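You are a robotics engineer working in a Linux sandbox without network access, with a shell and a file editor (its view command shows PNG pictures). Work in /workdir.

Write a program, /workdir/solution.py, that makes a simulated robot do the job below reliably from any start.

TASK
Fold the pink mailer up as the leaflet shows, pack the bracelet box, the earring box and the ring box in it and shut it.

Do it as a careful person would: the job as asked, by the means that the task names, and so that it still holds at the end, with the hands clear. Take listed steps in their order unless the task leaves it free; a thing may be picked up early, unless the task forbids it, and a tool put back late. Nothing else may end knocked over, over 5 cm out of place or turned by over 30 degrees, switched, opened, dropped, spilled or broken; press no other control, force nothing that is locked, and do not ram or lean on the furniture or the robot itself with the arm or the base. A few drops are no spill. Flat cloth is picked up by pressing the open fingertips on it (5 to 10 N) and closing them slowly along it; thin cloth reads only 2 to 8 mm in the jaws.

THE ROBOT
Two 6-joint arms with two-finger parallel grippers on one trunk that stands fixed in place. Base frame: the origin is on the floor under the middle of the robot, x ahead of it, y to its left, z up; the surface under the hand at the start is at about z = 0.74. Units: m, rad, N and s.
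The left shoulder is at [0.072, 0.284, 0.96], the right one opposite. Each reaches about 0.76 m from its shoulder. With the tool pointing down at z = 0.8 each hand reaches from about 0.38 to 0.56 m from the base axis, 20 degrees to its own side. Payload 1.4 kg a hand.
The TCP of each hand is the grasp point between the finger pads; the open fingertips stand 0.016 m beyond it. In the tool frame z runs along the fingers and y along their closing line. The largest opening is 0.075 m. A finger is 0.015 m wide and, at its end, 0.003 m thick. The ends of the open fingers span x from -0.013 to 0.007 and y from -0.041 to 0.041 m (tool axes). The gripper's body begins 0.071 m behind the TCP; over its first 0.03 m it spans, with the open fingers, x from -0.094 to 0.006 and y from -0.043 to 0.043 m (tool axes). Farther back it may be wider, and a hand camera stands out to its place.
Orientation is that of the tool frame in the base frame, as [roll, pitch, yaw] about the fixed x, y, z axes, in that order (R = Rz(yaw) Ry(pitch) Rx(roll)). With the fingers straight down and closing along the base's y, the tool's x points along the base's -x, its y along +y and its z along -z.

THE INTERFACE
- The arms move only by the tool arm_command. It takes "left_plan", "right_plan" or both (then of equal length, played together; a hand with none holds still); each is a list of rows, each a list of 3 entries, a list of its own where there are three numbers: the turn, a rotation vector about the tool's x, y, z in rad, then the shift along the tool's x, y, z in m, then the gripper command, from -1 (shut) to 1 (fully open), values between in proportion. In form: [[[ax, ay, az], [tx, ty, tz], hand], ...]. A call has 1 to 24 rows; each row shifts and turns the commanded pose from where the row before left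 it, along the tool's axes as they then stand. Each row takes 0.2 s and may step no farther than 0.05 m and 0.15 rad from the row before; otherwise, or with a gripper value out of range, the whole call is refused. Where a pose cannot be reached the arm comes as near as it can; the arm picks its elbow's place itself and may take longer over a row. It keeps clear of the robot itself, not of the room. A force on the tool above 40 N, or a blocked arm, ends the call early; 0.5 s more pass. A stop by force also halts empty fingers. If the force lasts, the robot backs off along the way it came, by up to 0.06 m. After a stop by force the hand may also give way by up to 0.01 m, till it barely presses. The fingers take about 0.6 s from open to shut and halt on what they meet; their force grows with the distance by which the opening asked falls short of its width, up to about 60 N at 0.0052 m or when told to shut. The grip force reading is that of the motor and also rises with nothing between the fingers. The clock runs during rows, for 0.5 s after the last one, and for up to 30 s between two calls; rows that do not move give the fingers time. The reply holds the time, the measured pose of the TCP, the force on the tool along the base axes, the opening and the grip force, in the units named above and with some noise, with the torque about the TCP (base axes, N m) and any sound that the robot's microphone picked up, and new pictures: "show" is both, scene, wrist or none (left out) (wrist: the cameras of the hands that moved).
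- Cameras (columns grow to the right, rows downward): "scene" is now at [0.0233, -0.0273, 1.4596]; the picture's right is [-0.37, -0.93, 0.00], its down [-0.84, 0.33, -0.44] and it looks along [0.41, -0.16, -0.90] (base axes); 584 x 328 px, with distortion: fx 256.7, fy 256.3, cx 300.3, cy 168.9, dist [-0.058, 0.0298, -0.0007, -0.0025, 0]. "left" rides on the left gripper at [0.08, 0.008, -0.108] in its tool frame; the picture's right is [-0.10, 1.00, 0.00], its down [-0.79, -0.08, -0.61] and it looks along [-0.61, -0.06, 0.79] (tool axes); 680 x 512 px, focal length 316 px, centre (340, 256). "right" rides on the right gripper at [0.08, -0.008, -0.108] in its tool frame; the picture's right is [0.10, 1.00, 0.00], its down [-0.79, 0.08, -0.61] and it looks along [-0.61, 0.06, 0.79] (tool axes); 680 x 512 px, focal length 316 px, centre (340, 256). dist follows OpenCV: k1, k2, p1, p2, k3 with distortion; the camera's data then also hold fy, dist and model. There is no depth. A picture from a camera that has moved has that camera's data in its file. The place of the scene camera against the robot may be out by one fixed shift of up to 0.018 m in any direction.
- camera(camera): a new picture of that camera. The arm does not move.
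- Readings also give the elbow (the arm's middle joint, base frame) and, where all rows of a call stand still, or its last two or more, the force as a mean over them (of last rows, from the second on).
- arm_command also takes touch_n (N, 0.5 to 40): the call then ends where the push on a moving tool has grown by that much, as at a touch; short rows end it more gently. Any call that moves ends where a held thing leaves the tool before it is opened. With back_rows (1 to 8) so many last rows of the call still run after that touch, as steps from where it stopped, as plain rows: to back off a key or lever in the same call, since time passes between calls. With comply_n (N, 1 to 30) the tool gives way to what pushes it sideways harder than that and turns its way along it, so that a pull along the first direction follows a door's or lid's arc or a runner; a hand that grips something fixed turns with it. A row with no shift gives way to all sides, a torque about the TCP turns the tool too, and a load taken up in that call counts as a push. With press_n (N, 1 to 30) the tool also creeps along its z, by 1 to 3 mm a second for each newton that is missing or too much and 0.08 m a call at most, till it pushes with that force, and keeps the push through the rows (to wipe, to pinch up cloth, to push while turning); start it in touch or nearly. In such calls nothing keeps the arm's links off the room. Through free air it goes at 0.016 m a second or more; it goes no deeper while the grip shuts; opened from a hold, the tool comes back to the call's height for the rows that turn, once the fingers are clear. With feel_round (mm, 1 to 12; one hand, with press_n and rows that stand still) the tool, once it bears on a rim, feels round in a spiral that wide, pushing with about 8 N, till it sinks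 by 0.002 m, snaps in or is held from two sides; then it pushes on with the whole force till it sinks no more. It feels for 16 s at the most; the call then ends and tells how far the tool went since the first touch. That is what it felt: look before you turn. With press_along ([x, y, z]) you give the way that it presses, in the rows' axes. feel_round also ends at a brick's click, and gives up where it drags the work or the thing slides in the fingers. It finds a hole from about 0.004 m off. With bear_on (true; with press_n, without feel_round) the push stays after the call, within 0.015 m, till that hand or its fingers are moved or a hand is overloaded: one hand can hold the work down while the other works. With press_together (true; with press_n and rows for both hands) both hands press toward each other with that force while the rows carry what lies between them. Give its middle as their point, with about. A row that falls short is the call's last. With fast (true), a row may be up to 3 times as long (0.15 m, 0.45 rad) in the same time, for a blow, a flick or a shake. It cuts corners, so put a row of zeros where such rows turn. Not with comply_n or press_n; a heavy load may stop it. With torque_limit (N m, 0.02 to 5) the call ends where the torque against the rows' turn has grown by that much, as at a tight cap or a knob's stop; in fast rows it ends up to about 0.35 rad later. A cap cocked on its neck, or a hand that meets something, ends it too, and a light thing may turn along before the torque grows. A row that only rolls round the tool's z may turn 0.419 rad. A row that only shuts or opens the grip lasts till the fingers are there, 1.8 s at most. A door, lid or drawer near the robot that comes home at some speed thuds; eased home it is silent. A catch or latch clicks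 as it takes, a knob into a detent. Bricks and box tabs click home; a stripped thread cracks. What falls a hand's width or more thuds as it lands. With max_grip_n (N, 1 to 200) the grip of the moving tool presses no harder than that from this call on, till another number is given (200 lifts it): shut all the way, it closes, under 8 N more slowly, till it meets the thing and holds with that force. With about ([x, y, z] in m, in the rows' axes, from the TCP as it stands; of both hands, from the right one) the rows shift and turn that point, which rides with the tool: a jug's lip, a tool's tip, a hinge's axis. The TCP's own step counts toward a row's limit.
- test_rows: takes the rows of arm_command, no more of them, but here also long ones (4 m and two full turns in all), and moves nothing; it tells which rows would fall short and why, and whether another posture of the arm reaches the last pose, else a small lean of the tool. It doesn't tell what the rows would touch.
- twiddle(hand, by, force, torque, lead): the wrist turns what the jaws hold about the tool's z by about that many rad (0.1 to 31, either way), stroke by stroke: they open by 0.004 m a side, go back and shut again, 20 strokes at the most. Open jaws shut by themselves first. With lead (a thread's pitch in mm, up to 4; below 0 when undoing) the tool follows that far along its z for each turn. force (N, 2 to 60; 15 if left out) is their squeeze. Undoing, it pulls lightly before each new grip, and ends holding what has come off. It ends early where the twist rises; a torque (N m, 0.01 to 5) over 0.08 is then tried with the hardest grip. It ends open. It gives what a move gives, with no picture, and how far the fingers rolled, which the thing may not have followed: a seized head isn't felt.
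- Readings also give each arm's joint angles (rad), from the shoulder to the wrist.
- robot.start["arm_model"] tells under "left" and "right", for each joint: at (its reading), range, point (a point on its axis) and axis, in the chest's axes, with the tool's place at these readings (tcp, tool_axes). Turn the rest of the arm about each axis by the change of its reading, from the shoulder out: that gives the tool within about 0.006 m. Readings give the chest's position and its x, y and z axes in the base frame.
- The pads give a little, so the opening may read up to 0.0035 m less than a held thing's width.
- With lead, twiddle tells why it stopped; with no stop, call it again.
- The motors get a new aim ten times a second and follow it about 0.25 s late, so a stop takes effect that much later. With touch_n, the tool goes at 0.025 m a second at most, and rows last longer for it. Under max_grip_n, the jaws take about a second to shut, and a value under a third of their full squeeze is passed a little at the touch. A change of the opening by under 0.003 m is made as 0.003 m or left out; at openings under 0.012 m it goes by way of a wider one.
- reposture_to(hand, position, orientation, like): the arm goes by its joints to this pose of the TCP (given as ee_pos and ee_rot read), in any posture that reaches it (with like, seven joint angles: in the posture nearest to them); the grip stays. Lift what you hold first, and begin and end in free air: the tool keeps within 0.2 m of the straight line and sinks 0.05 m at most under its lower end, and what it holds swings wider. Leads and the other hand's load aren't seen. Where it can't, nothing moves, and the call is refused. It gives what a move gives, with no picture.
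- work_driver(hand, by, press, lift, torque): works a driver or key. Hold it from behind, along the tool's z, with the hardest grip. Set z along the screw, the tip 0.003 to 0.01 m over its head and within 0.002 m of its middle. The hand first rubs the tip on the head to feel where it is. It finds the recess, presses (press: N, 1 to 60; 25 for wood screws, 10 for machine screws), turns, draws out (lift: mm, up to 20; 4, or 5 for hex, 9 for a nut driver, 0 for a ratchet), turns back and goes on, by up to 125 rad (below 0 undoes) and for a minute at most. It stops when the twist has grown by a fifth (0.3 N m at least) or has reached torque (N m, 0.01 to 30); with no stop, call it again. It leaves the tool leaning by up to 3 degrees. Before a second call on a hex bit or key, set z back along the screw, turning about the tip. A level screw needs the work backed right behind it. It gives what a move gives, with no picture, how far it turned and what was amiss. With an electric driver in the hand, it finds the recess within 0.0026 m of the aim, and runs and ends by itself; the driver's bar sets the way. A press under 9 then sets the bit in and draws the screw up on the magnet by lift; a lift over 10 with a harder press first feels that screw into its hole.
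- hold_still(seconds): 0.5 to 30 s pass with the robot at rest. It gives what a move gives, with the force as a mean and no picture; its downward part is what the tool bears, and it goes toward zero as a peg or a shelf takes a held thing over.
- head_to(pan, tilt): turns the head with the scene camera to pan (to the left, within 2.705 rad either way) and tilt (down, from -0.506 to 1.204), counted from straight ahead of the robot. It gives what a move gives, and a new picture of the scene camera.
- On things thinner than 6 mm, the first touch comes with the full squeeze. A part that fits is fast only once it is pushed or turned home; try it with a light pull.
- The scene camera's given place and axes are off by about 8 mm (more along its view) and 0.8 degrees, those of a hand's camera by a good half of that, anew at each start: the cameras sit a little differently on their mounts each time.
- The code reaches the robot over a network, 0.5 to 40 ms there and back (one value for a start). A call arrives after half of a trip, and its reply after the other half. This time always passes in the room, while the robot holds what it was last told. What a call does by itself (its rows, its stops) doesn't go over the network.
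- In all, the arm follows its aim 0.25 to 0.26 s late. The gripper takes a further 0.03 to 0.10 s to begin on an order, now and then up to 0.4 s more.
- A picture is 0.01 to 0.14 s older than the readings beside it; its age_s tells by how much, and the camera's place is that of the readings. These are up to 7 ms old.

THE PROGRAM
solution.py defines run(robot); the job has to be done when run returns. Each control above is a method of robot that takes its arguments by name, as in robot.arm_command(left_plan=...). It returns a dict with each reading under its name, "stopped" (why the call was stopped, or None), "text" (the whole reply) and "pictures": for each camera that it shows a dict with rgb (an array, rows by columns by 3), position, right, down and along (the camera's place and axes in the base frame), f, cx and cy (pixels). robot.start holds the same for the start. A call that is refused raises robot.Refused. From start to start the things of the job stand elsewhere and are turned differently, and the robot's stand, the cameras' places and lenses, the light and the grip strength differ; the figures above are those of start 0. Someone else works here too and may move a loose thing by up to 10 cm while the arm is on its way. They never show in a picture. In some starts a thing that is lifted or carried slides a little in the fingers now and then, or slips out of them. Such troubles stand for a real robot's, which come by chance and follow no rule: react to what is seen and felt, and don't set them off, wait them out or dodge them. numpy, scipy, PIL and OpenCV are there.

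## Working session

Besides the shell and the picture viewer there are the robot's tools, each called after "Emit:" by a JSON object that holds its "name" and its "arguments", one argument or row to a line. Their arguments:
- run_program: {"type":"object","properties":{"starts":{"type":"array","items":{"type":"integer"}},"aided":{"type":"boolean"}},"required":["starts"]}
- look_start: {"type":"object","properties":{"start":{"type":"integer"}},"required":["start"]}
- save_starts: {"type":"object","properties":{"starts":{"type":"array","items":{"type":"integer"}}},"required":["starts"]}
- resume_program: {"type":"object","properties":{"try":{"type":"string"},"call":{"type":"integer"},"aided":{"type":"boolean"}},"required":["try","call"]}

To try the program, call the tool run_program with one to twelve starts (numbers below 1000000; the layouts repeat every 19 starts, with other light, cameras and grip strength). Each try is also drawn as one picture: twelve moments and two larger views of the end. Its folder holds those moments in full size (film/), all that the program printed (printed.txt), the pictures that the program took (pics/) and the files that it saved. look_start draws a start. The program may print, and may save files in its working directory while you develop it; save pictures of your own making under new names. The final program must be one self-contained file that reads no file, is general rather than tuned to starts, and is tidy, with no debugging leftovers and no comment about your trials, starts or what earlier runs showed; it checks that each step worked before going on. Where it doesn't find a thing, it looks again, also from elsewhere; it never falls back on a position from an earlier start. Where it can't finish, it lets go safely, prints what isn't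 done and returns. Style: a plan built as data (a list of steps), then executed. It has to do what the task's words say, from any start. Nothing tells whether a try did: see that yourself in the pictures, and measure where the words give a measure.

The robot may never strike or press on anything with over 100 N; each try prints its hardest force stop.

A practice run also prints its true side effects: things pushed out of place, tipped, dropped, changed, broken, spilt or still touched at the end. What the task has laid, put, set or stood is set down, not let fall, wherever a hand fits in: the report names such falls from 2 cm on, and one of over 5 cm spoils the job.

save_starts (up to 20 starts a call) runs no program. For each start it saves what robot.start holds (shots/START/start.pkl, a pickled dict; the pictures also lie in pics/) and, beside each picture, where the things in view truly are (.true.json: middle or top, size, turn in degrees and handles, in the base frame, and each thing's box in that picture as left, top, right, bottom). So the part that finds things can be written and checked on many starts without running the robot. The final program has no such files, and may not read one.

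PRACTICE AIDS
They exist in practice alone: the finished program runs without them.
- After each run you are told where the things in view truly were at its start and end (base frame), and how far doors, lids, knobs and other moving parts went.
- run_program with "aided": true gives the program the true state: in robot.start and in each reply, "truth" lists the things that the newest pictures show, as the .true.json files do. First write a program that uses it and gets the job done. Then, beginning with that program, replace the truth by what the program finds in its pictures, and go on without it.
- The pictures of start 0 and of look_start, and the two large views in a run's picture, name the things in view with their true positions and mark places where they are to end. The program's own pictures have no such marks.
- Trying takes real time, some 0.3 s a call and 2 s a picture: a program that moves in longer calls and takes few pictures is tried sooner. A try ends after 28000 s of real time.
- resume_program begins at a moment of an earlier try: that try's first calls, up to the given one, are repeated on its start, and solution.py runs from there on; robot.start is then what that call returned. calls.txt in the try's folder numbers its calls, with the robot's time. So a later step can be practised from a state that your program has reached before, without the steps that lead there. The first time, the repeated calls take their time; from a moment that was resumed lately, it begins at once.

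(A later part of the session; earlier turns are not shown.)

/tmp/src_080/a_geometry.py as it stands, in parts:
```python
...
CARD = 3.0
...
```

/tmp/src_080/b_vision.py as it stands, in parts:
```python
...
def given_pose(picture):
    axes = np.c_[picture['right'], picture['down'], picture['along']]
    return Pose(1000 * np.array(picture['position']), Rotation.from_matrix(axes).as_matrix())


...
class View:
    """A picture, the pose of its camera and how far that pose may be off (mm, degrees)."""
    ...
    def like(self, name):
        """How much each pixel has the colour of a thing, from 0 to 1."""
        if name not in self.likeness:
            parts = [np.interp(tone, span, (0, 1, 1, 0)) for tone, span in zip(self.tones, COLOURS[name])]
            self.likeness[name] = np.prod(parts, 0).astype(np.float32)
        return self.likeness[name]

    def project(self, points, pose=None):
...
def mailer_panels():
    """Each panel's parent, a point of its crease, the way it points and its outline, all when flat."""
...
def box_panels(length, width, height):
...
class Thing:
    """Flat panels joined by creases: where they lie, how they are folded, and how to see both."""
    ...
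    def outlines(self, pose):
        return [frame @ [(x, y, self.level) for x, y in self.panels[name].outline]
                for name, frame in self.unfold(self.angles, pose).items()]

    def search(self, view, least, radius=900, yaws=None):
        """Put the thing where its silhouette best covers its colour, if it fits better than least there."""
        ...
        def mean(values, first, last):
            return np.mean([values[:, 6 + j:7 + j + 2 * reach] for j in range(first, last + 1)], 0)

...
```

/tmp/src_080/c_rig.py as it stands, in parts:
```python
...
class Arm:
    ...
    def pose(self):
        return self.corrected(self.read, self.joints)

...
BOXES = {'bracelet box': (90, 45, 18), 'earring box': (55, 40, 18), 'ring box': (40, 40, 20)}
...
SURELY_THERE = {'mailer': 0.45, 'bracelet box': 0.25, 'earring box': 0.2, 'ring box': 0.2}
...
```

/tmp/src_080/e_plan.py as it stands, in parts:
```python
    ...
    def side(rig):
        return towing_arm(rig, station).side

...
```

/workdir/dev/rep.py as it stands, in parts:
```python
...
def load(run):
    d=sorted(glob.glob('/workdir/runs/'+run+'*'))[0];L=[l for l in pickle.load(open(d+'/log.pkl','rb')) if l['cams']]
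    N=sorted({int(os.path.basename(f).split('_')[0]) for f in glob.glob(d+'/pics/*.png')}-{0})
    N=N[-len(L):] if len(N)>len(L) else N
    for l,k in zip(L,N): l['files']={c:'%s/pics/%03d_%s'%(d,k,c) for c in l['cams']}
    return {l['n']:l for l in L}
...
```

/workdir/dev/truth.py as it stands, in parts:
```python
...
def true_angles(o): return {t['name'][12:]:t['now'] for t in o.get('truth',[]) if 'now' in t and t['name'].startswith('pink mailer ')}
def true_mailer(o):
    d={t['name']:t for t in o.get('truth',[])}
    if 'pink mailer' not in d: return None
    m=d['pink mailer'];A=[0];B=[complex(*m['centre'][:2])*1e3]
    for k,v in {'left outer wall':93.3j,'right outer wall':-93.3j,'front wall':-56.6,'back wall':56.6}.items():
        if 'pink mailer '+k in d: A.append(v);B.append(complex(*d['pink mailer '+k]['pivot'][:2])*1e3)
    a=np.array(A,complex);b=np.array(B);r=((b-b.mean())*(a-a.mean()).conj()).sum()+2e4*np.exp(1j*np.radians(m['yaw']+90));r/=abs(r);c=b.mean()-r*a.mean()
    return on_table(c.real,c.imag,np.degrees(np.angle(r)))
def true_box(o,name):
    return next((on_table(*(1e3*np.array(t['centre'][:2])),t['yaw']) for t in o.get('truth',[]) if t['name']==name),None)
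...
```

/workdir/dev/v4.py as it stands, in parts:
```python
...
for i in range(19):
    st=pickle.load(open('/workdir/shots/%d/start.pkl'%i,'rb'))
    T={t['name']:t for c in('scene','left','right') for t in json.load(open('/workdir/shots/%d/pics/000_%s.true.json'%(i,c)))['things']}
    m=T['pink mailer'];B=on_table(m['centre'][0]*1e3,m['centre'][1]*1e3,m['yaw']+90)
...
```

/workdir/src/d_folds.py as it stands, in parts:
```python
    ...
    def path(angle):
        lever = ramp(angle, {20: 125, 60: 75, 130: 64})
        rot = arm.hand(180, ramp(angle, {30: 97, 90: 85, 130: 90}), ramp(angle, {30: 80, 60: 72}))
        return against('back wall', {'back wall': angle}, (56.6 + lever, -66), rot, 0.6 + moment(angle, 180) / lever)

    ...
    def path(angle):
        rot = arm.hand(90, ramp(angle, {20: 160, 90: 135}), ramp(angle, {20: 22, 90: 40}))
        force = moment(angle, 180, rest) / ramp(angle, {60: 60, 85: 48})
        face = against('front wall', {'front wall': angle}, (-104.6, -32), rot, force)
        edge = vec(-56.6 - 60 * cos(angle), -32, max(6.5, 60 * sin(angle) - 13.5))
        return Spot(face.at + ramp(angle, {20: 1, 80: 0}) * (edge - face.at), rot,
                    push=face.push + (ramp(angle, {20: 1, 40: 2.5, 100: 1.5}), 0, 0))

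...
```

View /tmp/a.png

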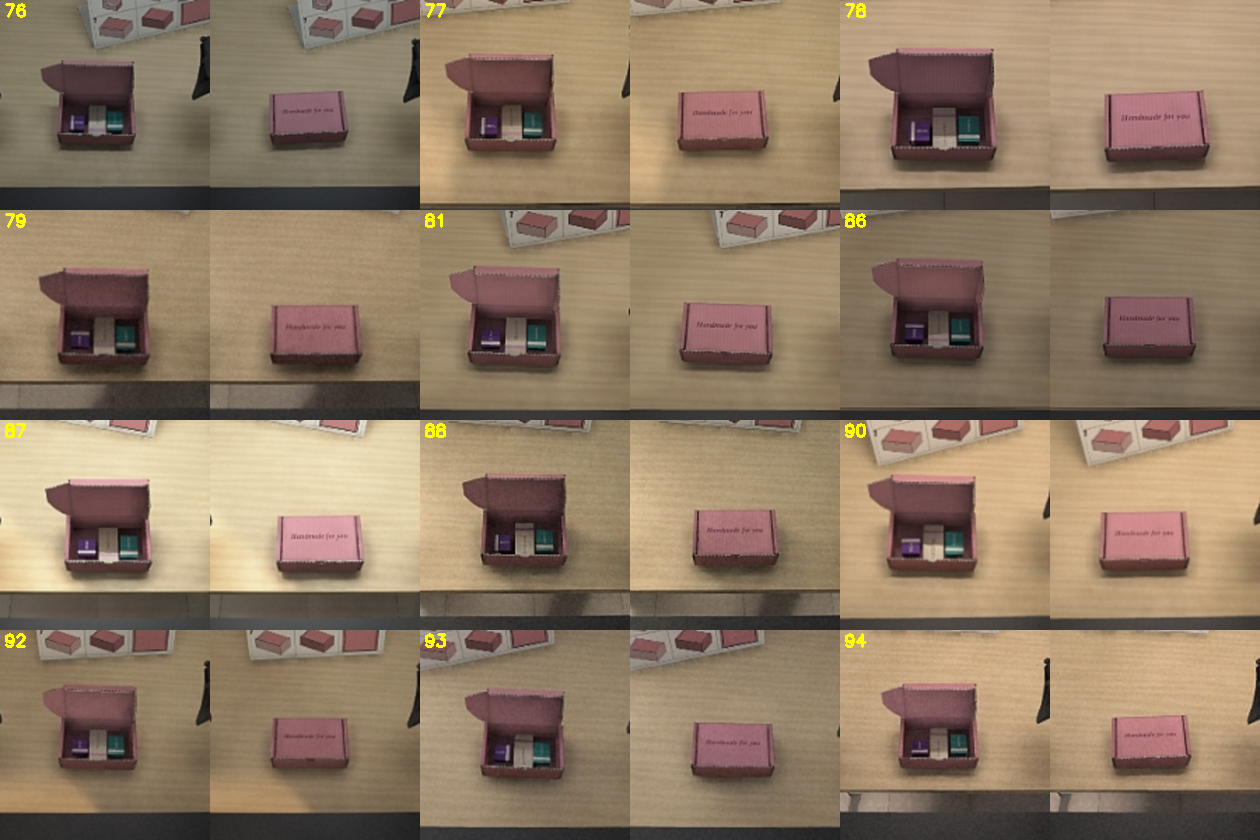

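```bash
cd /workdir/dev; cp ../solution.py solution_080.py; for s in 72 64 58; do echo == $s; grep -E " (latch|roll_over) " ../runs/079_start$s/dev.txt | sed -e 's/the commanded.*:://' | cut -c1-150 | awk '{$2="";print}'; done; grep -h "click" ../runs/079_start72/dev.txt | cut -c1-250
```

```text
== 72
571s  [10] roll the right side wall over and latch it (try 0)
216  roll_over r(20,-83,34) F(-2,-2,5) w34.9 g0 :: 411,-6,6 Lbe=90 Rbe=90 Ri=120 Ro=89 Rt=28 Rw=6 b=92
217  roll_over r(25,-90,27) F(-5,-2,6) w8.2 g50 :: 412,-6,7 Lbe=90 Rbe=90 Ri=123 Ro=90 Rt=56 Rw=9 b=92
220  latch r(31,-89,25) F(-4,-2,7) w9.2 g7 :: 419,-5,7 Rbe=90 Ri=120 Ro=90 Rt=59 Rw=10 b=91
221  latch r(21,-92,14) F(-2,-1,26) w9.0 g5 :: 417,-8,6 Rbe=90 Ri=119 Ro=90 Rt=61 Rw=15 b=91
222  latch r(20,-93,13) F(1,2,25) w9.0 g6 :: 417,-8,6 Rbe=90 Ri=115 Ro=90 Rt=65 Rw=15 b=91
223  latch r(19,-92,11) F(3,2,24) w13.0 g0 :: 416,-8,7 Rbe=90 Ri=108 Ro=90 Rt=67 Rw=15 b=82
224  latch r(18,-92,10) F(4,3,23) w13.0 g0 :: 416,-8,7 Rbe=90 Ri=106 Ro=90 Rt=69 Rw=15 b=82
225  latch r(18,-93,10) F(4,2,24) w9.2 g6 :: 416,-8,6 Rbe=90 Ri=109 Ro=90 Rt=71 Rw=15 b=82
226  latch r(19,-94,12) F(-4,-2,24) w8.4 g50 :: 416,-8,6 Rbe=90 Ri=109 Ro=90 Rt=71 Rw=15 b=83
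227  latch r(17,-94,8) F(5,2,27) w9.2 g8 :: 416,-8,6 Rbe=90 Ri=108 Ro=90 Rt=73 Rw=15 b=83
228  latch r(17,-95,8) F(3,2,28) w9.2 g8 :: 416,-8,6 Rbe=90 Ri=106 Ro=90 Rt=74 Rw=15 b=83
229  latch r(17,-95,7) F(2,2,28) w13.0 g0 heard: click, click :: 416,-9,6 Rbe=90 Ri=99 Ro=90 Rt=80 Rw=15 b=83
230  latch r(24,-89,23) F(-2,-1,-1) w13.2 g0 :: 414,-8,7 Rbe=90 Ri=95 Ro=90 Rt=85 Rw=15 b=87 f=87
231  latch r(23,-106,120) F(0,2,-4) w75.0 g0 :: 414,-8,7 Rbe=90 Ri=95 Ro=90 Rt=85 Rw=15
632s  [11] roll the left side wall over and latch it (try 0)
238  roll_over l(19,83,31) F(-4,1,4) w34.4 g1 :: 414,-8,7 Li=51 Lo=89 Lt=98 Ri=95 Rt=85 f=88
239  roll_over l(26,89,26) F(-1,0,4) w8.4 g49 :: 415,-8,6 Li=112 Lo=90 Lt=68 Ri=95 Rt=84
240  latch l(28,89,23) F(-8,3,8) w9.5 g5 heard: click, click :: 415,-8,6 Li=99 Lo=90 Lt=81 f=89
241  latch l(23,93,13) F(1,-4,19) w9.2 g4 :: 415,-8,6 Li=97 Lo=90 Lt=83 f=89
242  latch l(26,90,21) F(1,-2,-2) w13.2 g0 :: 415,-8,6 Li=92 Lo=90 Lt=87 f=89
243  latch l(24,104,121) F(0,-2,-4) w75.0 g0 :: 415,-8,6 Li=92 Lo=90 Lt=87 f=89
== 64
720s  [10] roll the right side wall over and latch it (try 0)
275  roll_over r(20,-80,35) F(-4,-1,4) w35.1 g1 :: 419,-12,6 Lbe=94 Rbe=90 Ri=131 Ro=90 Rt=12 Rw=6 b=92
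276  roll_over r(26,-89,28) F(-2,-2,5) w8.1 g55 :: 419,-12,6 Lbe=94 Rbe=90 Ri=124 Ro=90 Rt=56 Rw=8 b=92
279  latch r(30,-88,27) F(-4,-2,9) w9.2 g6 :: 423,-10,6 Rbe=90 Ri=121 Ro=90 Rt=58 Rw=10 b=91
280  latch r(22,-90,15) F(0,0,22) w9.2 g6 :: 422,-11,6 Rbe=90 Ri=120 Ro=90 Rt=59 Rw=12 b=91
281  latch r(20,-90,12) F(3,1,24) w9.0 g6 :: 422,-12,6 Rbe=90 Ri=118 Ro=90 Rt=61 Rw=15 b=91
282  latch r(19,-89,10) F(2,2,23) w13.0 g0 :: 422,-12,6 Rbe=90 Ri=110 Ro=90 Rt=65 Rw=15 b=82
283  latch r(18,-90,9) F(6,3,25) w13.0 g0 :: 422,-12,6 Rbe=90 Ri=108 Ro=90 Rt=68 Rw=15 b=82
284  latch r(19,-91,10) F(2,0,23) w9.2 g7 :: 422,-12,6 Rbe=90 Ri=111 Ro=90 Rt=69 Rw=15 b=82
285  latch r(20,-90,11) F(0,0,23) w8.5 g55 :: 422,-12,6 Rbe=90 Ri=111 Ro=90 Rt=69 Rw=15 b=82
286  latch r(18,-90,8) F(4,1,27) w9.2 g10 :: 422,-12,6 Rbe=90 Ri=110 Ro=90 Rt=70 Rw=15 b=82
287  latch r(17,-91,8) F(4,2,28) w9.2 g10 :: 422,-12,6 Rbe=90 Ri=109 Ro=90 Rt=71 Rw=15 b=83
288  latch r(16,-91,7) F(7,1,27) w13.0 g0 :: 422,-13,6 Rbe=90 Ri=100 Ro=90 Rt=79 Rw=15 b=83
289  latch r(16,-90,6) F(4,1,28) w13.0 g0 heard: click, click :: 421,-13,6 Rbe=90 Ri=98 Ro=90 Rt=82 Rw=15 b=83
290  latch r(23,-90,20) F(0,0,-4) w13.1 g0 :: 417,-14,7 Rbe=90 Ri=90 Ro=90 Rt=89 Rw=15 b=87 f=87
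291  latch r(23,-106,123) F(3,3,-3) w74.9 g0 :: 417,-14,7 Rbe=90 Ri=90 Ro=90 Rt=89 Rw=15
802s  [11] roll the left side wall over and latch it (try 0)
302  roll_over l(19,82,32) F(-3,1,3) w34.9 g0 :: 402,-3,0 Lbe=90 Li=137 Lo=90 Lt=9 Ri=92 Rt=87 f=88
303  roll_over l(24,89,24) F(-2,1,6) w8.1 g55 :: 403,-3,0 Lbe=90 Li=123 Lo=90 Lt=56 Ri=92 Rt=87 f=88
304  latch l(26,89,21) F(-4,0,10) w9.2 g6 :: 403,-3,0 Lbe=90 Li=120 Lo=90 Lt=59 Ri=92 Rt=87 f=88
305  latch l(22,92,14) F(-2,-2,25) w9.0 g6 :: 403,-3,0 Lbe=90 Li=115 Lo=90 Lt=65 Ri=92 Rt=87 f=88
306  latch l(21,93,13) F(-1,-3,26) w9.2 g6 :: 403,-3,0 Lbe=90 Li=112 Lo=90 Lt=68 Ri=92 Rt=87 f=88
307  latch l(20,91,12) F(0,-1,25) w14.6 g8 :: 403,-3,0 Lbe=90 Li=101 Lo=89 Lt=72 Ri=92 Rt=87 f=88
308  latch l(20,92,10) F(2,-6,26) w14.2 g7 :: 403,-3,0 Lbe=90 Li=101 Lo=89 Lt=72 Ri=92 Rt=87 f=88
309  latch l(23,90,13) F(-7,3,26) w12.1 g21 :: 403,-3,0 Lbe=90 Li=106 Lo=90 Lt=69 Ri=92 Rt=87 f=88
310  latch l(24,91,15) F(-4,0,24) w8.5 g55 :: 404,-3,0 Lbe=90 Li=110 Lo=90 Lt=70 Ri=92 Rt=87
311  latch l(22,93,14) F(1,-3,23) w9.2 g9 :: 404,-3,0 Lbe=90 Li=108 Lo=90 Lt=73 Ri=92 Rt=87
312  latch l(21,93,12) F(2,-4,24) w9.4 g6 :: 404,-3,0 Lbe=90 Li=104 Lo=90 Lt=76 Ri=92 Rt=87
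313  latch l(19,92,9) F(3,-2,23) w13.0 g0 heard: click, click :: 404,-3,0 Lbe=90 Li=91 Lo=90 Lt=88 Ri=92 Rt=87 f=88
314  latch l(24,88,21) F(2,-1,-3) w13.3 g0 :: 404,-3,0 Lbe=90 Li=91 Lo=90 Lt=88 Ri=92 Rt=87 f=89
315  latch l(22,104,121) F(2,-3,-3) w74.9 g0 :: 404,-3,0 Li=91 Lo=90 Lt=88 Ri=92 Rt=87 f=89
== 58
596s  [10] roll the right side wall over and latch it (try 0)
232  roll_over r(19,-83,33) F(-1,0,4) w34.2 g0 :: 426,-3,6 Lbe=94 Rbe=90 Ri=114 Ro=89 Rt=39 Rw=6 b=92
233  roll_over r(25,-88,25) F(0,3,3) w8.1 g52 :: 426,-4,6 Lbe=95 Rbe=90 Ri=124 Ro=90 Rt=56 Rw=7 b=92
236  latch r(29,-87,24) F(-5,-1,4) w9.0 g6 :: 429,-3,6 Rbe=90 Ri=120 Ro=90 Rt=59 Rw=10 b=91
237  latch r(22,-90,14) F(2,0,19) w9.0 g6 :: 428,-5,6 Rbe=90 Ri=116 Ro=90 Rt=64 Rw=16 b=91
238  latch r(20,-90,12) F(2,1,22) w9.2 g6 :: 428,-5,6 Rbe=90 Ri=107 Ro=90 Rt=73 Rw=16 b=91
239  latch r(18,-90,9) F(6,2,24) w13.2 g0 heard: click, click :: 428,-6,6 Rbe=90 Ri=99 Ro=90 Rt=81 Rw=16 b=86
240  latch r(24,-91,22) F(-1,-2,-2) w13.2 g0 :: 427,-10,6 Rbe=90 Ri=88 Ro=90 Rt=91 Rw=16 b=88 f=88
241  latch r(25,-103,121) F(1,3,-4) w75.0 g0 :: 427,-10,6 Rbe=90 Ri=88 Ro=90 Rt=91 Rw=16
650s  [11] roll the left side wall over and latch it (try 0)
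248  roll_over l(18,83,34) F(0,0,4) w35.0 g1 :: 427,-9,7 Li=117 Lo=88 Lt=29 Ri=88 Rt=91
249  roll_over l(24,91,26) F(-6,4,8) w8.1 g52 :: 428,-9,6 Li=123 Lo=90 Lt=56 Ri=88 Rt=91
250  latch l(26,91,22) F(-4,2,8) w9.2 g6 :: 428,-9,6 Li=120 Lo=90 Lt=59 Ri=88 Rt=91
251  latch l(21,94,14) F(2,-3,20) w9.0 g5 :: 428,-9,6 Li=118 Lo=90 Lt=62 Ri=88 Rt=91
252  latch l(20,95,12) F(2,-6,26) w9.0 g6 :: 428,-9,6 Li=116 Lo=90 Lt=64 Ri=88 Rt=91
253  latch l(19,94,10) F(2,-4,25) w12.9 g0 :: 428,-9,6 Li=105 Lo=90 Lt=70 Ri=88 Rt=91
254  latch l(19,94,8) F(0,-3,30) w13.2 g0 :: 428,-9,6 Li=105 Lo=90 Lt=70 Ri=88 Rt=91
255  latch l(22,93,13) F(-4,0,26) w10.4 g20 :: 428,-9,6 Li=108 Lo=90 Lt=69 Ri=88 Rt=91
256  latch l(24,92,15) F(-2,0,22) w8.7 g40 :: 428,-9,6 Li=110 Lo=90 Lt=70 Ri=88 Rt=91
257  latch l(21,95,12) F(0,-2,26) w9.0 g8 :: 428,-9,6 Li=107 Lo=90 Lt=74 Ri=88 Rt=91
258  latch l(20,95,9) F(-5,-1,25) w9.5 g6 heard: click, click :: 428,-9,6 Li=99 Lo=90 Lt=81 Ri=88 Rt=91 f=88
259  latch l(24,89,20) F(0,-1,-2) w13.4 g0 :: 428,-9,6 Li=91 Lo=90 Lt=88 Ri=88 Rt=91 f=89
260  latch l(23,106,120) F(0,-1,-4) w74.5 g0 :: 428,-9,6 Li=91 Lo=90 Lt=88 Ri=88 Rt=91 f=89
    229 624s latch  r(17,-95,7) F(2,2,28) w13.0 g0  heard: click, click :: 416,-9,6 Rbe=90 Ri=99 Ro=90 Rt=80 Rw=15 b=83
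    240 662s latch  l(28,89,23) F(-8,3,8) w9.5 g5  heard: click, click :: 415,-8,6 Li=99 Lo=90 Lt=81 f=89
```

```bash
cd /workdir/dev; cat > /tmp/top.py <<'E'
import sys,glob,pickle
sys.path.insert(0,'/workdir/dev')
from rep import *
for d in sorted(glob.glob('/workdir/runs/'+sys.argv[1]+'*')):
    L=pickle.load(open(d+'/log.pkl','rb'))
    for side in('right','left'):
        out=[];last=None
        for l in L:
            a=true_angles(l).get(side+' wall top')
            if a is None or (last is None and a<79.5): continue
            if last is None or abs(a-last)>1.2: out.append('%s:%.0f'%(l['by'][:9],a));last=a
        print(d[-2:],side[0],*out)
E
python3 /tmp/top.py 079 | cut -c1-250
```

```text
58 r latch:81 latch:91 slide_by_:90
58 l latch:81 latch:88
61 r latch:82 latch:90 slide_by_:88
61 l latch:88
63 r latch:83 latch:91 slide_by_:89
63 l latch:83 latch:88
64 r latch:82 latch:89 slide_by_:87 slide_by_:86 slide_by_:84
64 l latch:88
65 r latch:80 latch:88 slide_by_:87 slide_by_:85
65 l roll_over:98 roll_over:70 latch:80 latch:87 latch:89
66 r latch:80 latch:83 latch:92 roll_over:90 slide_by_:89
66 l roll_over:98 roll_over:71 latch:81 latch:83 latch:86
68 r latch:80 latch:88 slide_by_:86
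68 l roll_over:98 roll_over:68 latch:80 latch:82 latch:87
70 r latch:80 latch:95 latch:94 slide_by_:92 slide_by_:91
70 l latch:88
72 r latch:80 latch:85 slide_by_:83
72 l roll_over:98 roll_over:68 latch:81 latch:83 latch:87
73 r
73 l
74 r latch:85 latch:92 slide_by_:90 slide_by_:89
74 l latch:89
75 r latch:95 slide_by_:93 slide_by_:92
75 l roll_over:92 roll_over:69 latch:81 latch:83
```

Emit:
{"name": "save_starts", "arguments": {
  "starts": [200,201,202,203,204,205,206,207,208,209,210,211,212,213,214,215,216,217,218,219]
}}

```text
shots/200: start.pkl, pics/000_scene.true.json, pics/000_right.true.json, pics/000_left.true.json
shots/201: start.pkl, pics/000_scene.true.json, pics/000_right.true.json, pics/000_left.true.json
shots/202: start.pkl, pics/000_scene.true.json, pics/000_right.true.json, pics/000_left.true.json
shots/203: start.pkl, pics/000_scene.true.json, pics/000_right.true.json, pics/000_left.true.json
shots/204: start.pkl, pics/000_scene.true.json, pics/000_right.true.json, pics/000_left.true.json
shots/205: start.pkl, pics/000_scene.true.json, pics/000_right.true.json, pics/000_left.true.json
shots/206: start.pkl, pics/000_scene.true.json, pics/000_right.true.json, pics/000_left.true.json
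shots/207: start.pkl, pics/000_scene.true.json, pics/000_right.true.json, pics/000_left.true.json
shots/208: start.pkl, pics/000_scene.true.json, pics/000_right.true.json, pics/000_left.true.json
shots/209: start.pkl, pics/000_scene.true.json, pics/000_right.true.json, pics/000_left.true.json
shots/210: start.pkl, pics/000_scene.true.json, pics/000_right.true.json, pics/000_left.true.json
shots/211: start.pkl, pics/000_scene.true.json, pics/000_right.true.json, pics/000_left.true.json
shots/212: start.pkl, pics/000_scene.true.json, pics/000_right.true.json, pics/000_left.true.json
shots/213: start.pkl, pics/000_scene.true.json, pics/000_right.true.json, pics/000_left.true.json
shots/214: start.pkl, pics/000_scene.true.json, pics/000_right.true.json, pics/000_left.true.json
shots/215: start.pkl, pics/000_scene.true.json, pics/000_right.true.json, pics/000_left.true.json
shots/216: start.pkl, pics/000_scene.true.json, pics/000_right.true.json, pics/000_left.true.json
shots/217: start.pkl, pics/000_scene.true.json, pics/000_right.true.json, pics/000_left.true.json
shots/218: start.pkl, pics/000_scene.true.json, pics/000_right.true.json, pics/000_left.true.json
shots/219: start.pkl, pics/000_scene.true.json, pics/000_right.true.json, pics/000_left.true.json
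```

```bash
cd /workdir; ls shots | tr '\n' ' '; ls shots/200 shots/200/pics; python3 -c "
import json;d=json.load(open('shots/200/pics/000_scene.true.json'));print(type(d));print(str(d)[:900])"; cat dev/truth.py | head -40
```

```text
0 1 10 11 12 13 14 15 16 17 18 2 200 201 202 203 204 205 206 207 208 209 210 211 212 213 214 215 216 217 218 219 3 4 5 6 7 8 9 shots/200:
pics
start.pkl

shots/200/pics:
000_left.json
000_left.png
000_left.true.json
000_right.json
000_right.png
000_right.true.json
000_scene.json
000_scene.png
000_scene.true.json
<class 'dict'>
{'time_s': 0.0, 'things': [{'name': 'pink mailer', 'centre': [0.395, -0.13, 0.741], 'size': [0.186, 0.113, 0.003], 'yaw': -68.0, 'tilt': 0, 'foot_top_z': [0.74, 0.743], 'box': [296, 135, 361, 184]}, {'name': 'bracelet box', 'centre': [0.472, -0.428, 0.749], 'size': [0.09, 0.045, 0.018], 'yaw': -79.0, 'tilt': 0, 'foot_top_z': [0.74, 0.758], 'box': [409, 124, 425, 139]}, {'name': 'pink mailer inside', 'top': [0.399, -0.129, 0.743], 'size': [0.142, 0.086], 'yaw': -68.0}, {'name': 'earring box', 'centre': [0.329, -0.388, 0.749], 'size': [0.055, 0.04, 0.018], 'yaw': -93.0, 'tilt': 0, 'foot_top_z': [0.74, 0.758], 'box': [400, 163, 421, 176]}, {'name': 'ring box', 'centre': [0.381, 0.245, 0.75], 'size': [0.04, 0.04, 0.02], 'yaw': -109.0, 'tilt': 0, 'foot_top_z': [0.74, 0.76], 'box': [205, 161, 223, 177]}, {'name': 'pink mailer left front ear', 'centre': [0.273, -0.055, 0.741], 'handles': [[0.26
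import pickle, base64, time, traceback, sys
np.set_printoptions(precision=1,suppress=True,linewidth=200)
SHORT={'left':'L','right':'R','front':'f','back':'b','ear':'e','wall':'','outer':'o','inner':'i','top':'t','lid':'lid','wing':'w','tuck':'tuck','flap':''}
def short(n): return ''.join(SHORT[w] for w in n.split()).replace('lidw','w')
def true_angles(o): return {t['name'][12:]:t['now'] for t in o.get('truth',[]) if 'now' in t and t['name'].startswith('pink mailer ')}
def true_mailer(o):
    d={t['name']:t for t in o.get('truth',[])}
    if 'pink mailer' not in d: return None
    m=d['pink mailer'];A=[0];B=[complex(*m['centre'][:2])*1e3]
    for k,v in {'left outer wall':93.3j,'right outer wall':-93.3j,'front wall':-56.6,'back wall':56.6}.items():
        if 'pink mailer '+k in d: A.append(v);B.append(complex(*d['pink mailer '+k]['pivot'][:2])*1e3)
    a=np.array(A,complex);b=np.array(B);r=((b-b.mean())*(a-a.mean()).conj()).sum()+2e4*np.exp(1j*np.radians(m['yaw']+90));r/=abs(r);c=b.mean()-r*a.mean()
    return on_table(c.real,c.imag,np.degrees(np.angle(r)))
def true_box(o,name):
    return next((on_table(*(1e3*np.array(t['centre'][:2])),t['yaw']) for t in o.get('truth',[]) if t['name']==name),None)
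def I(v): return ','.join('%d'%round(x) for x in v)
def xyy(p): return I((*p.at[:2],p.yaw))
def fmt(A): return ' '.join(sorted('%s=%.0f'%(short(n),a) for n,a in A.items() if abs(a)>1.5))
```

Emit:
{"name": "save_starts", "arguments": {
  "starts": [220,221,222,223,224,225,226,227,228,229,230,231,232,233,234,235,236,237,238,239]
}}

```text
shots/220: start.pkl, pics/000_scene.true.json, pics/000_right.true.json, pics/000_left.true.json
shots/221: start.pkl, pics/000_scene.true.json, pics/000_right.true.json, pics/000_left.true.json
shots/222: start.pkl, pics/000_scene.true.json, pics/000_right.true.json, pics/000_left.true.json
shots/223: start.pkl, pics/000_scene.true.json, pics/000_right.true.json, pics/000_left.true.json
shots/224: start.pkl, pics/000_scene.true.json, pics/000_right.true.json, pics/000_left.true.json
shots/225: start.pkl, pics/000_scene.true.json, pics/000_right.true.json, pics/000_left.true.json
shots/226: start.pkl, pics/000_scene.true.json, pics/000_right.true.json, pics/000_left.true.json
shots/227: start.pkl, pics/000_scene.true.json, pics/000_right.true.json, pics/000_left.true.json
shots/228: start.pkl, pics/000_scene.true.json, pics/000_right.true.json, pics/000_left.true.json
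shots/229: start.pkl, pics/000_scene.true.json, pics/000_right.true.json, pics/000_left.true.json
shots/230: start.pkl, pics/000_scene.true.json, pics/000_right.true.json, pics/000_left.true.json
shots/231: start.pkl, pics/000_scene.true.json, pics/000_right.true.json, pics/000_left.true.json
shots/232: start.pkl, pics/000_scene.true.json, pics/000_right.true.json, pics/000_left.true.json
shots/233: start.pkl, pics/000_scene.true.json, pics/000_right.true.json, pics/000_left.true.json
shots/234: start.pkl, pics/000_scene.true.json, pics/000_right.true.json, pics/000_left.true.json
shots/235: start.pkl, pics/000_scene.true.json, pics/000_right.true.json, pics/000_left.true.json
shots/236: start.pkl, pics/000_scene.true.json, pics/000_right.true.json, pics/000_left.true.json
shots/237: start.pkl, pics/000_scene.true.json, pics/000_right.true.json, pics/000_left.true.json
shots/238: start.pkl, pics/000_scene.true.json, pics/000_right.true.json, pics/000_left.true.json
shots/239: start.pkl, pics/000_scene.true.json, pics/000_right.true.json, pics/000_left.true.json
```

Emit:
{"name": "save_starts", "arguments": {
  "starts": [240,241,242,243,244,245,246,247,248,249,250,251,252,253,254,255,256,257,258,259]
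}}

```text
shots/240: start.pkl, pics/000_scene.true.json, pics/000_right.true.json, pics/000_left.true.json
shots/241: start.pkl, pics/000_scene.true.json, pics/000_right.true.json, pics/000_left.true.json
shots/242: start.pkl, pics/000_scene.true.json, pics/000_right.true.json, pics/000_left.true.json
shots/243: start.pkl, pics/000_scene.true.json, pics/000_right.true.json, pics/000_left.true.json
shots/244: start.pkl, pics/000_scene.true.json, pics/000_right.true.json, pics/000_left.true.json
shots/245: start.pkl, pics/000_scene.true.json, pics/000_right.true.json, pics/000_left.true.json
shots/246: start.pkl, pics/000_scene.true.json, pics/000_right.true.json, pics/000_left.true.json
shots/247: start.pkl, pics/000_scene.true.json, pics/000_right.true.json, pics/000_left.true.json
shots/248: start.pkl, pics/000_scene.true.json, pics/000_right.true.json, pics/000_left.true.json
shots/249: start.pkl, pics/000_scene.true.json, pics/000_right.true.json, pics/000_left.true.json
shots/250: start.pkl, pics/000_scene.true.json, pics/000_right.true.json, pics/000_left.true.json
shots/251: start.pkl, pics/000_scene.true.json, pics/000_right.true.json, pics/000_left.true.json
shots/252: start.pkl, pics/000_scene.true.json, pics/000_right.true.json, pics/000_left.true.json
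shots/253: start.pkl, pics/000_scene.true.json, pics/000_right.true.json, pics/000_left.true.json
shots/254: start.pkl, pics/000_scene.true.json, pics/000_right.true.json, pics/000_left.true.json
shots/255: start.pkl, pics/000_scene.true.json, pics/000_right.true.json, pics/000_left.true.json
shots/256: start.pkl, pics/000_scene.true.json, pics/000_right.true.json, pics/000_left.true.json
shots/257: start.pkl, pics/000_scene.true.json, pics/000_right.true.json, pics/000_left.true.json
shots/258: start.pkl, pics/000_scene.true.json, pics/000_right.true.json, pics/000_left.true.json
shots/259: start.pkl, pics/000_scene.true.json, pics/000_right.true.json, pics/000_left.true.json
```

```bash
cd /workdir/dev; cat > /tmp/col.py <<'E'
import sys;sys.path.insert(0,'/workdir/dev')
from rep import *
tiles=[];N={};LOW=[]
for k in map(int,sys.argv[1:]):
    S=pickle.load(open('/workdir/shots/%d/start.pkl'%k,'rb'))
    for cam,p in S['pictures'].items():
        T=json.load(open('/workdir/shots/%d/pics/000_%s.true.json'%(k,cam)))['things'];o=dict(truth=T);v=View(p,given_pose(p),(1,1));H,W=p['rgb'].shape[:2]
        for name in('mailer',*BOXES):
            th=Thing('mailer',mailer_panels(),CARD/2,CARD) if name=='mailer' else Thing(name,box_panels(*BOXES[name]),BOXES[name][2],0,-90.)
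            P=true_mailer(o) if name=='mailer' else true_box(o,name)
            if P is None or name=='mailer' and cam!='scene': continue
            px=v.project(np.concatenate(th.outlines(P)))
            if px.min()<5 or px[:,0].max()>W-5 or px[:,1].max()>H-5: continue
            th.pose=P;lo,hi=0,1.
            for _ in range(6):
                th.pose=P;mid=(lo+hi)/2
                if th.search(v,mid,30,np.arange(-12,13,6)): lo=mid
                else: hi=mid
            th.pose=None;g=th.search(v,SURELY_THERE[name]);e=np.linalg.norm(th.pose.at-P.at) if g else -1
            N.setdefault((name,cam=='scene'),[]).append(lo)
            if name!='mailer' and lo<SURELY_THERE[name]+.1 or e>45:
                c=np.clip(px.mean(0).astype(int),40,(W-40,H-40)) ;r=40 if cam=='scene' else 80;c=np.clip(px.mean(0).astype(int),r,(W-r,H-r))
                t=cv2.resize(p['rgb'][c[1]-r:c[1]+r,c[0]-r:c[0]+r,::-1],(120,120));cv2.putText(t,'%d %s %.2f %.0f'%(k,name[0],lo,e),(2,12),0,.4,(0,255,255),1);tiles.append(t)
for k,v in N.items(): print(k,len(v),np.percentile(v,(0,10,25,50,90)).round(2).tolist())
while len(tiles)%11: tiles.append(0*tiles[0])
cv2.imwrite('/tmp/a.png',np.vstack([np.hstack(tiles[i:i+11]) for i in range(0,len(tiles),11)]))
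E
time python3 /tmp/col.py $(seq 200 259)
```

```text
('mailer', True) 60 [0.7, 0.81, 0.86, 0.95, 0.98]
('bracelet box', True) 60 [0.02, 0.06, 0.19, 0.36, 0.55]
('earring box', True) 60 [0.08, 0.34, 0.44, 0.48, 0.55]
('ring box', True) 60 [0.0, 0.23, 0.27, 0.31, 0.38]
('bracelet box', False) 87 [0.0, 0.0, 0.11, 0.31, 0.56]
('earring box', False) 63 [0.0, 0.3, 0.52, 0.56, 0.62]
('ring box', False) 63 [0.0, 0.13, 0.38, 0.42, 0.61]
real	4m12.122s
user	4m13.027s
sys	0m0.999s
```

View /tmp/a.png

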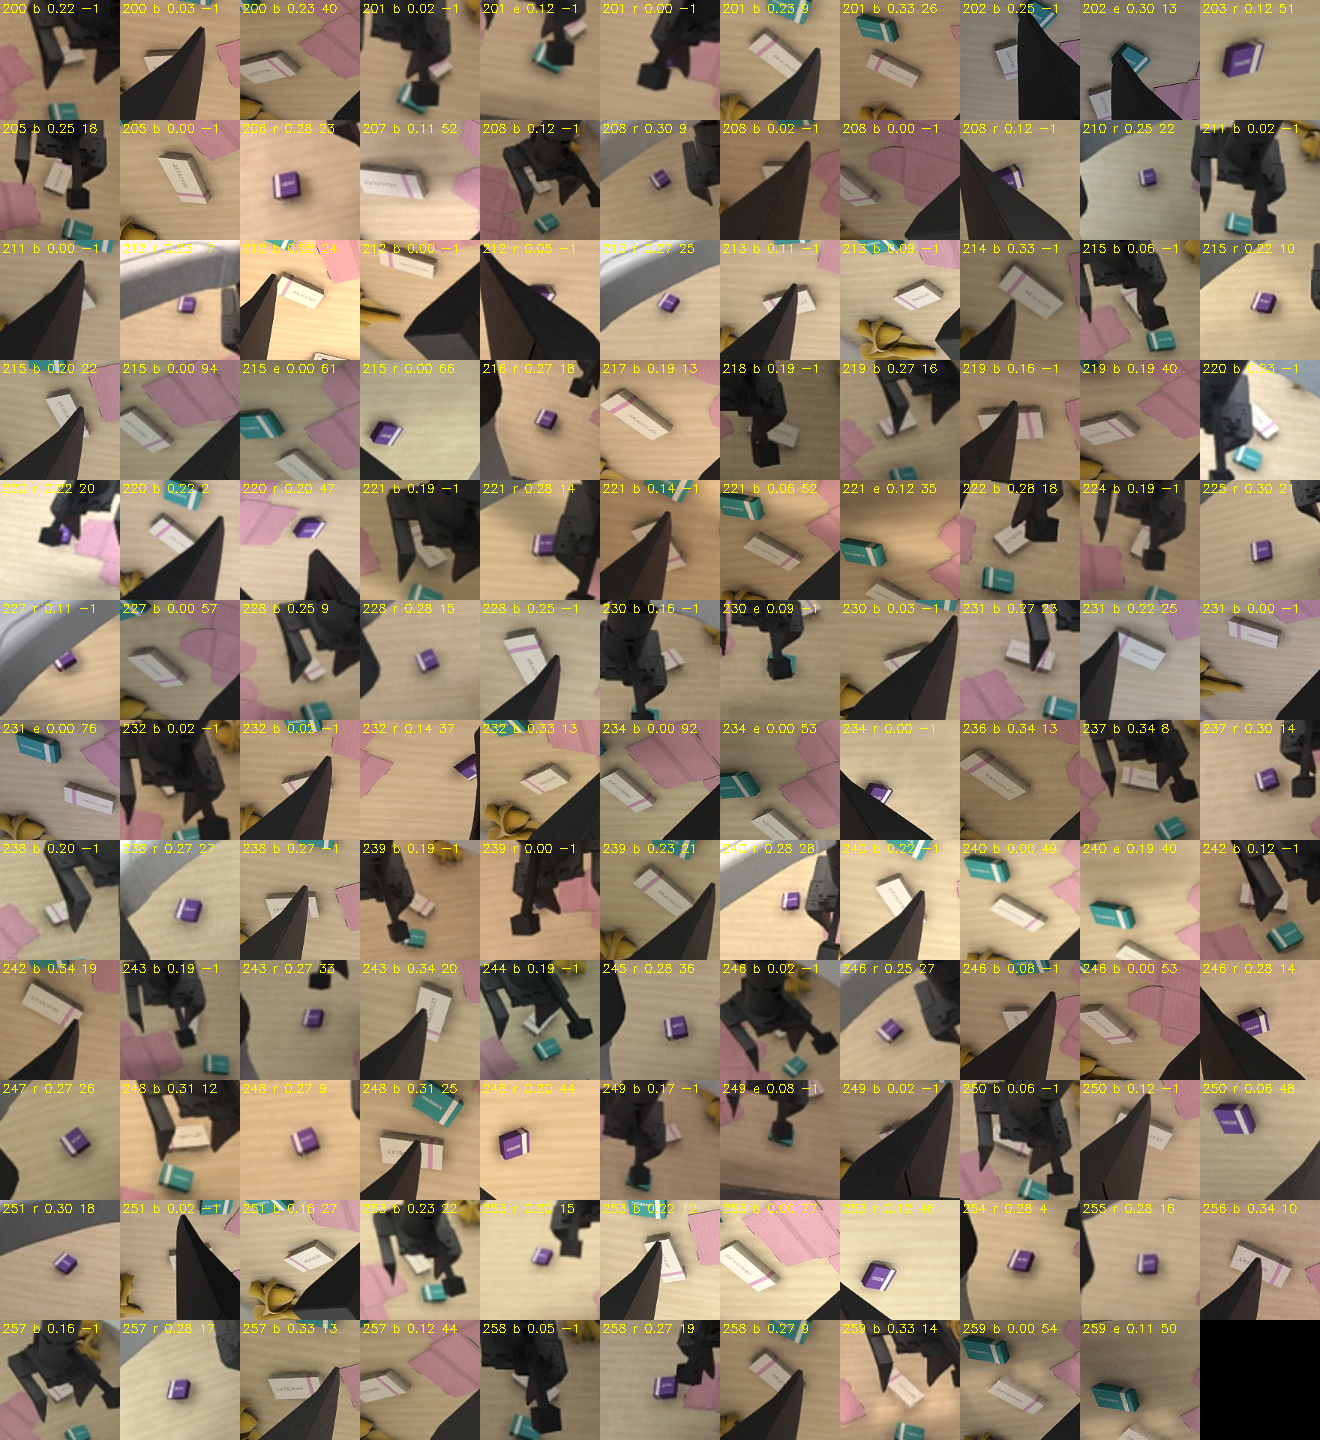

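```bash
cd /workdir/dev; cat > /tmp/col2.py <<'E'
import sys;sys.path.insert(0,'/workdir/dev')
from rep import *
rows=[]
for a in sys.argv[1:]:
    k,cam=a.split(':');S=pickle.load(open('/workdir/shots/%s/start.pkl'%k,'rb'));p=S['pictures'][cam];v=View(p,given_pose(p),(1,1))
    t=next(t for t in json.load(open('/workdir/shots/%s/pics/000_%s.true.json'%(k,cam)))['things'] if t['name']=='bracelet box');l,u,r,b=t['box'];x,y=(l+r)//2,(u+b)//2
    print(a,t['centre'],[round(float(np.median(T[y-5:y+6,x-5:x+6])),2) for T in v.tones],p['rgb'][y-3:y+4,x-3:x+4].mean((0,1)).round())
    x=np.clip(x,90,590);y=np.clip(y,90,420);w=np.s_[y-90:y+90,x-90:x+90]
    rows.append(np.vstack([p['rgb'][w][...,::-1],(255*np.dstack([v.like('bracelet box'),v.like('table'),v.like('mailer')])[w]).astype(np.uint8)]))
cv2.imwrite('/tmp/a.png',np.hstack(rows))
E
python3 /tmp/col2.py 205:right 213:left 214:left 231:left 212:right 253:left 240:left 217:left
```

```text
205:right [0.452, -0.194, 0.749] [0.2, -0.19, 0.06] [217. 193. 168.]
213:left [0.508, -0.348, 0.749] [0.18, -0.19, 0.04] [232. 226. 211.]
214:left [0.381, -0.471, 0.749] [0.19, -0.21, 0.05] [154. 147. 134.]
231:left [0.516, -0.304, 0.749] [0.21, -0.18, 0.04] [187. 183. 186.]
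212:right [0.516, -0.304, 0.749] [0.16, -0.22, 0.04] [254. 253. 219.]
253:left [0.476, -0.264, 0.749] [0.19, -0.17, 0.1] [254. 251. 232.]
240:left [0.478, -0.339, 0.749] [0.14, -0.21, 0.06] [242. 233. 210.]
217:left [0.416, -0.325, 0.749] [0.16, -0.2, 0.03] [231. 212. 186.]
```

View /tmp/a.png

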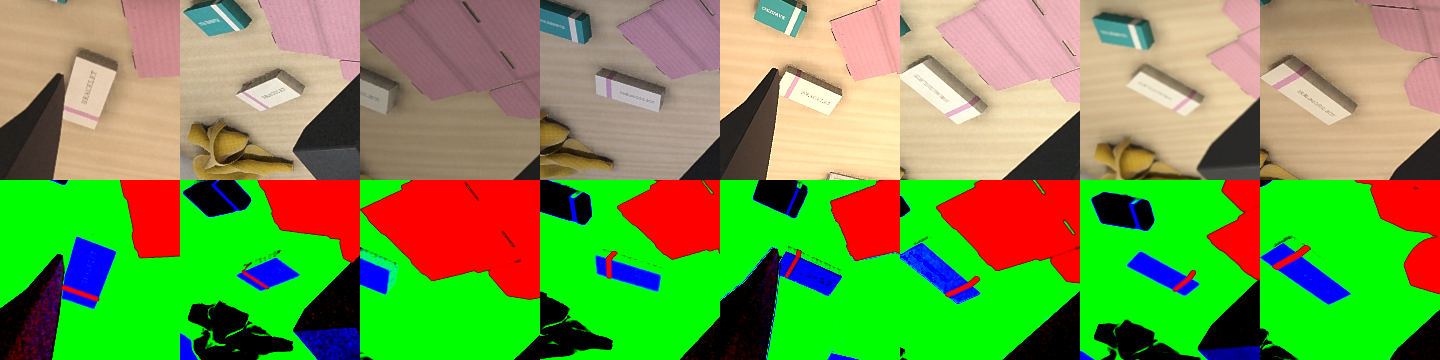

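```bash
cd /workdir; cmp solution.py dev/solution_080.py && echo same; wc -l solution.py; ls; ls runs 2>/dev/null | tail -5; awk 'length>120' solution.py | wc -l; grep -n "truth\|open(\|pickle\|start [0-9]\|trial\|run 0" solution.py | head
```

```text
same
1813 solution.py
__pycache__
dev
pics
runs
shots
solution.py
src
start0
080_start88
080_start90
080_start92
080_start93
080_start94
0
```

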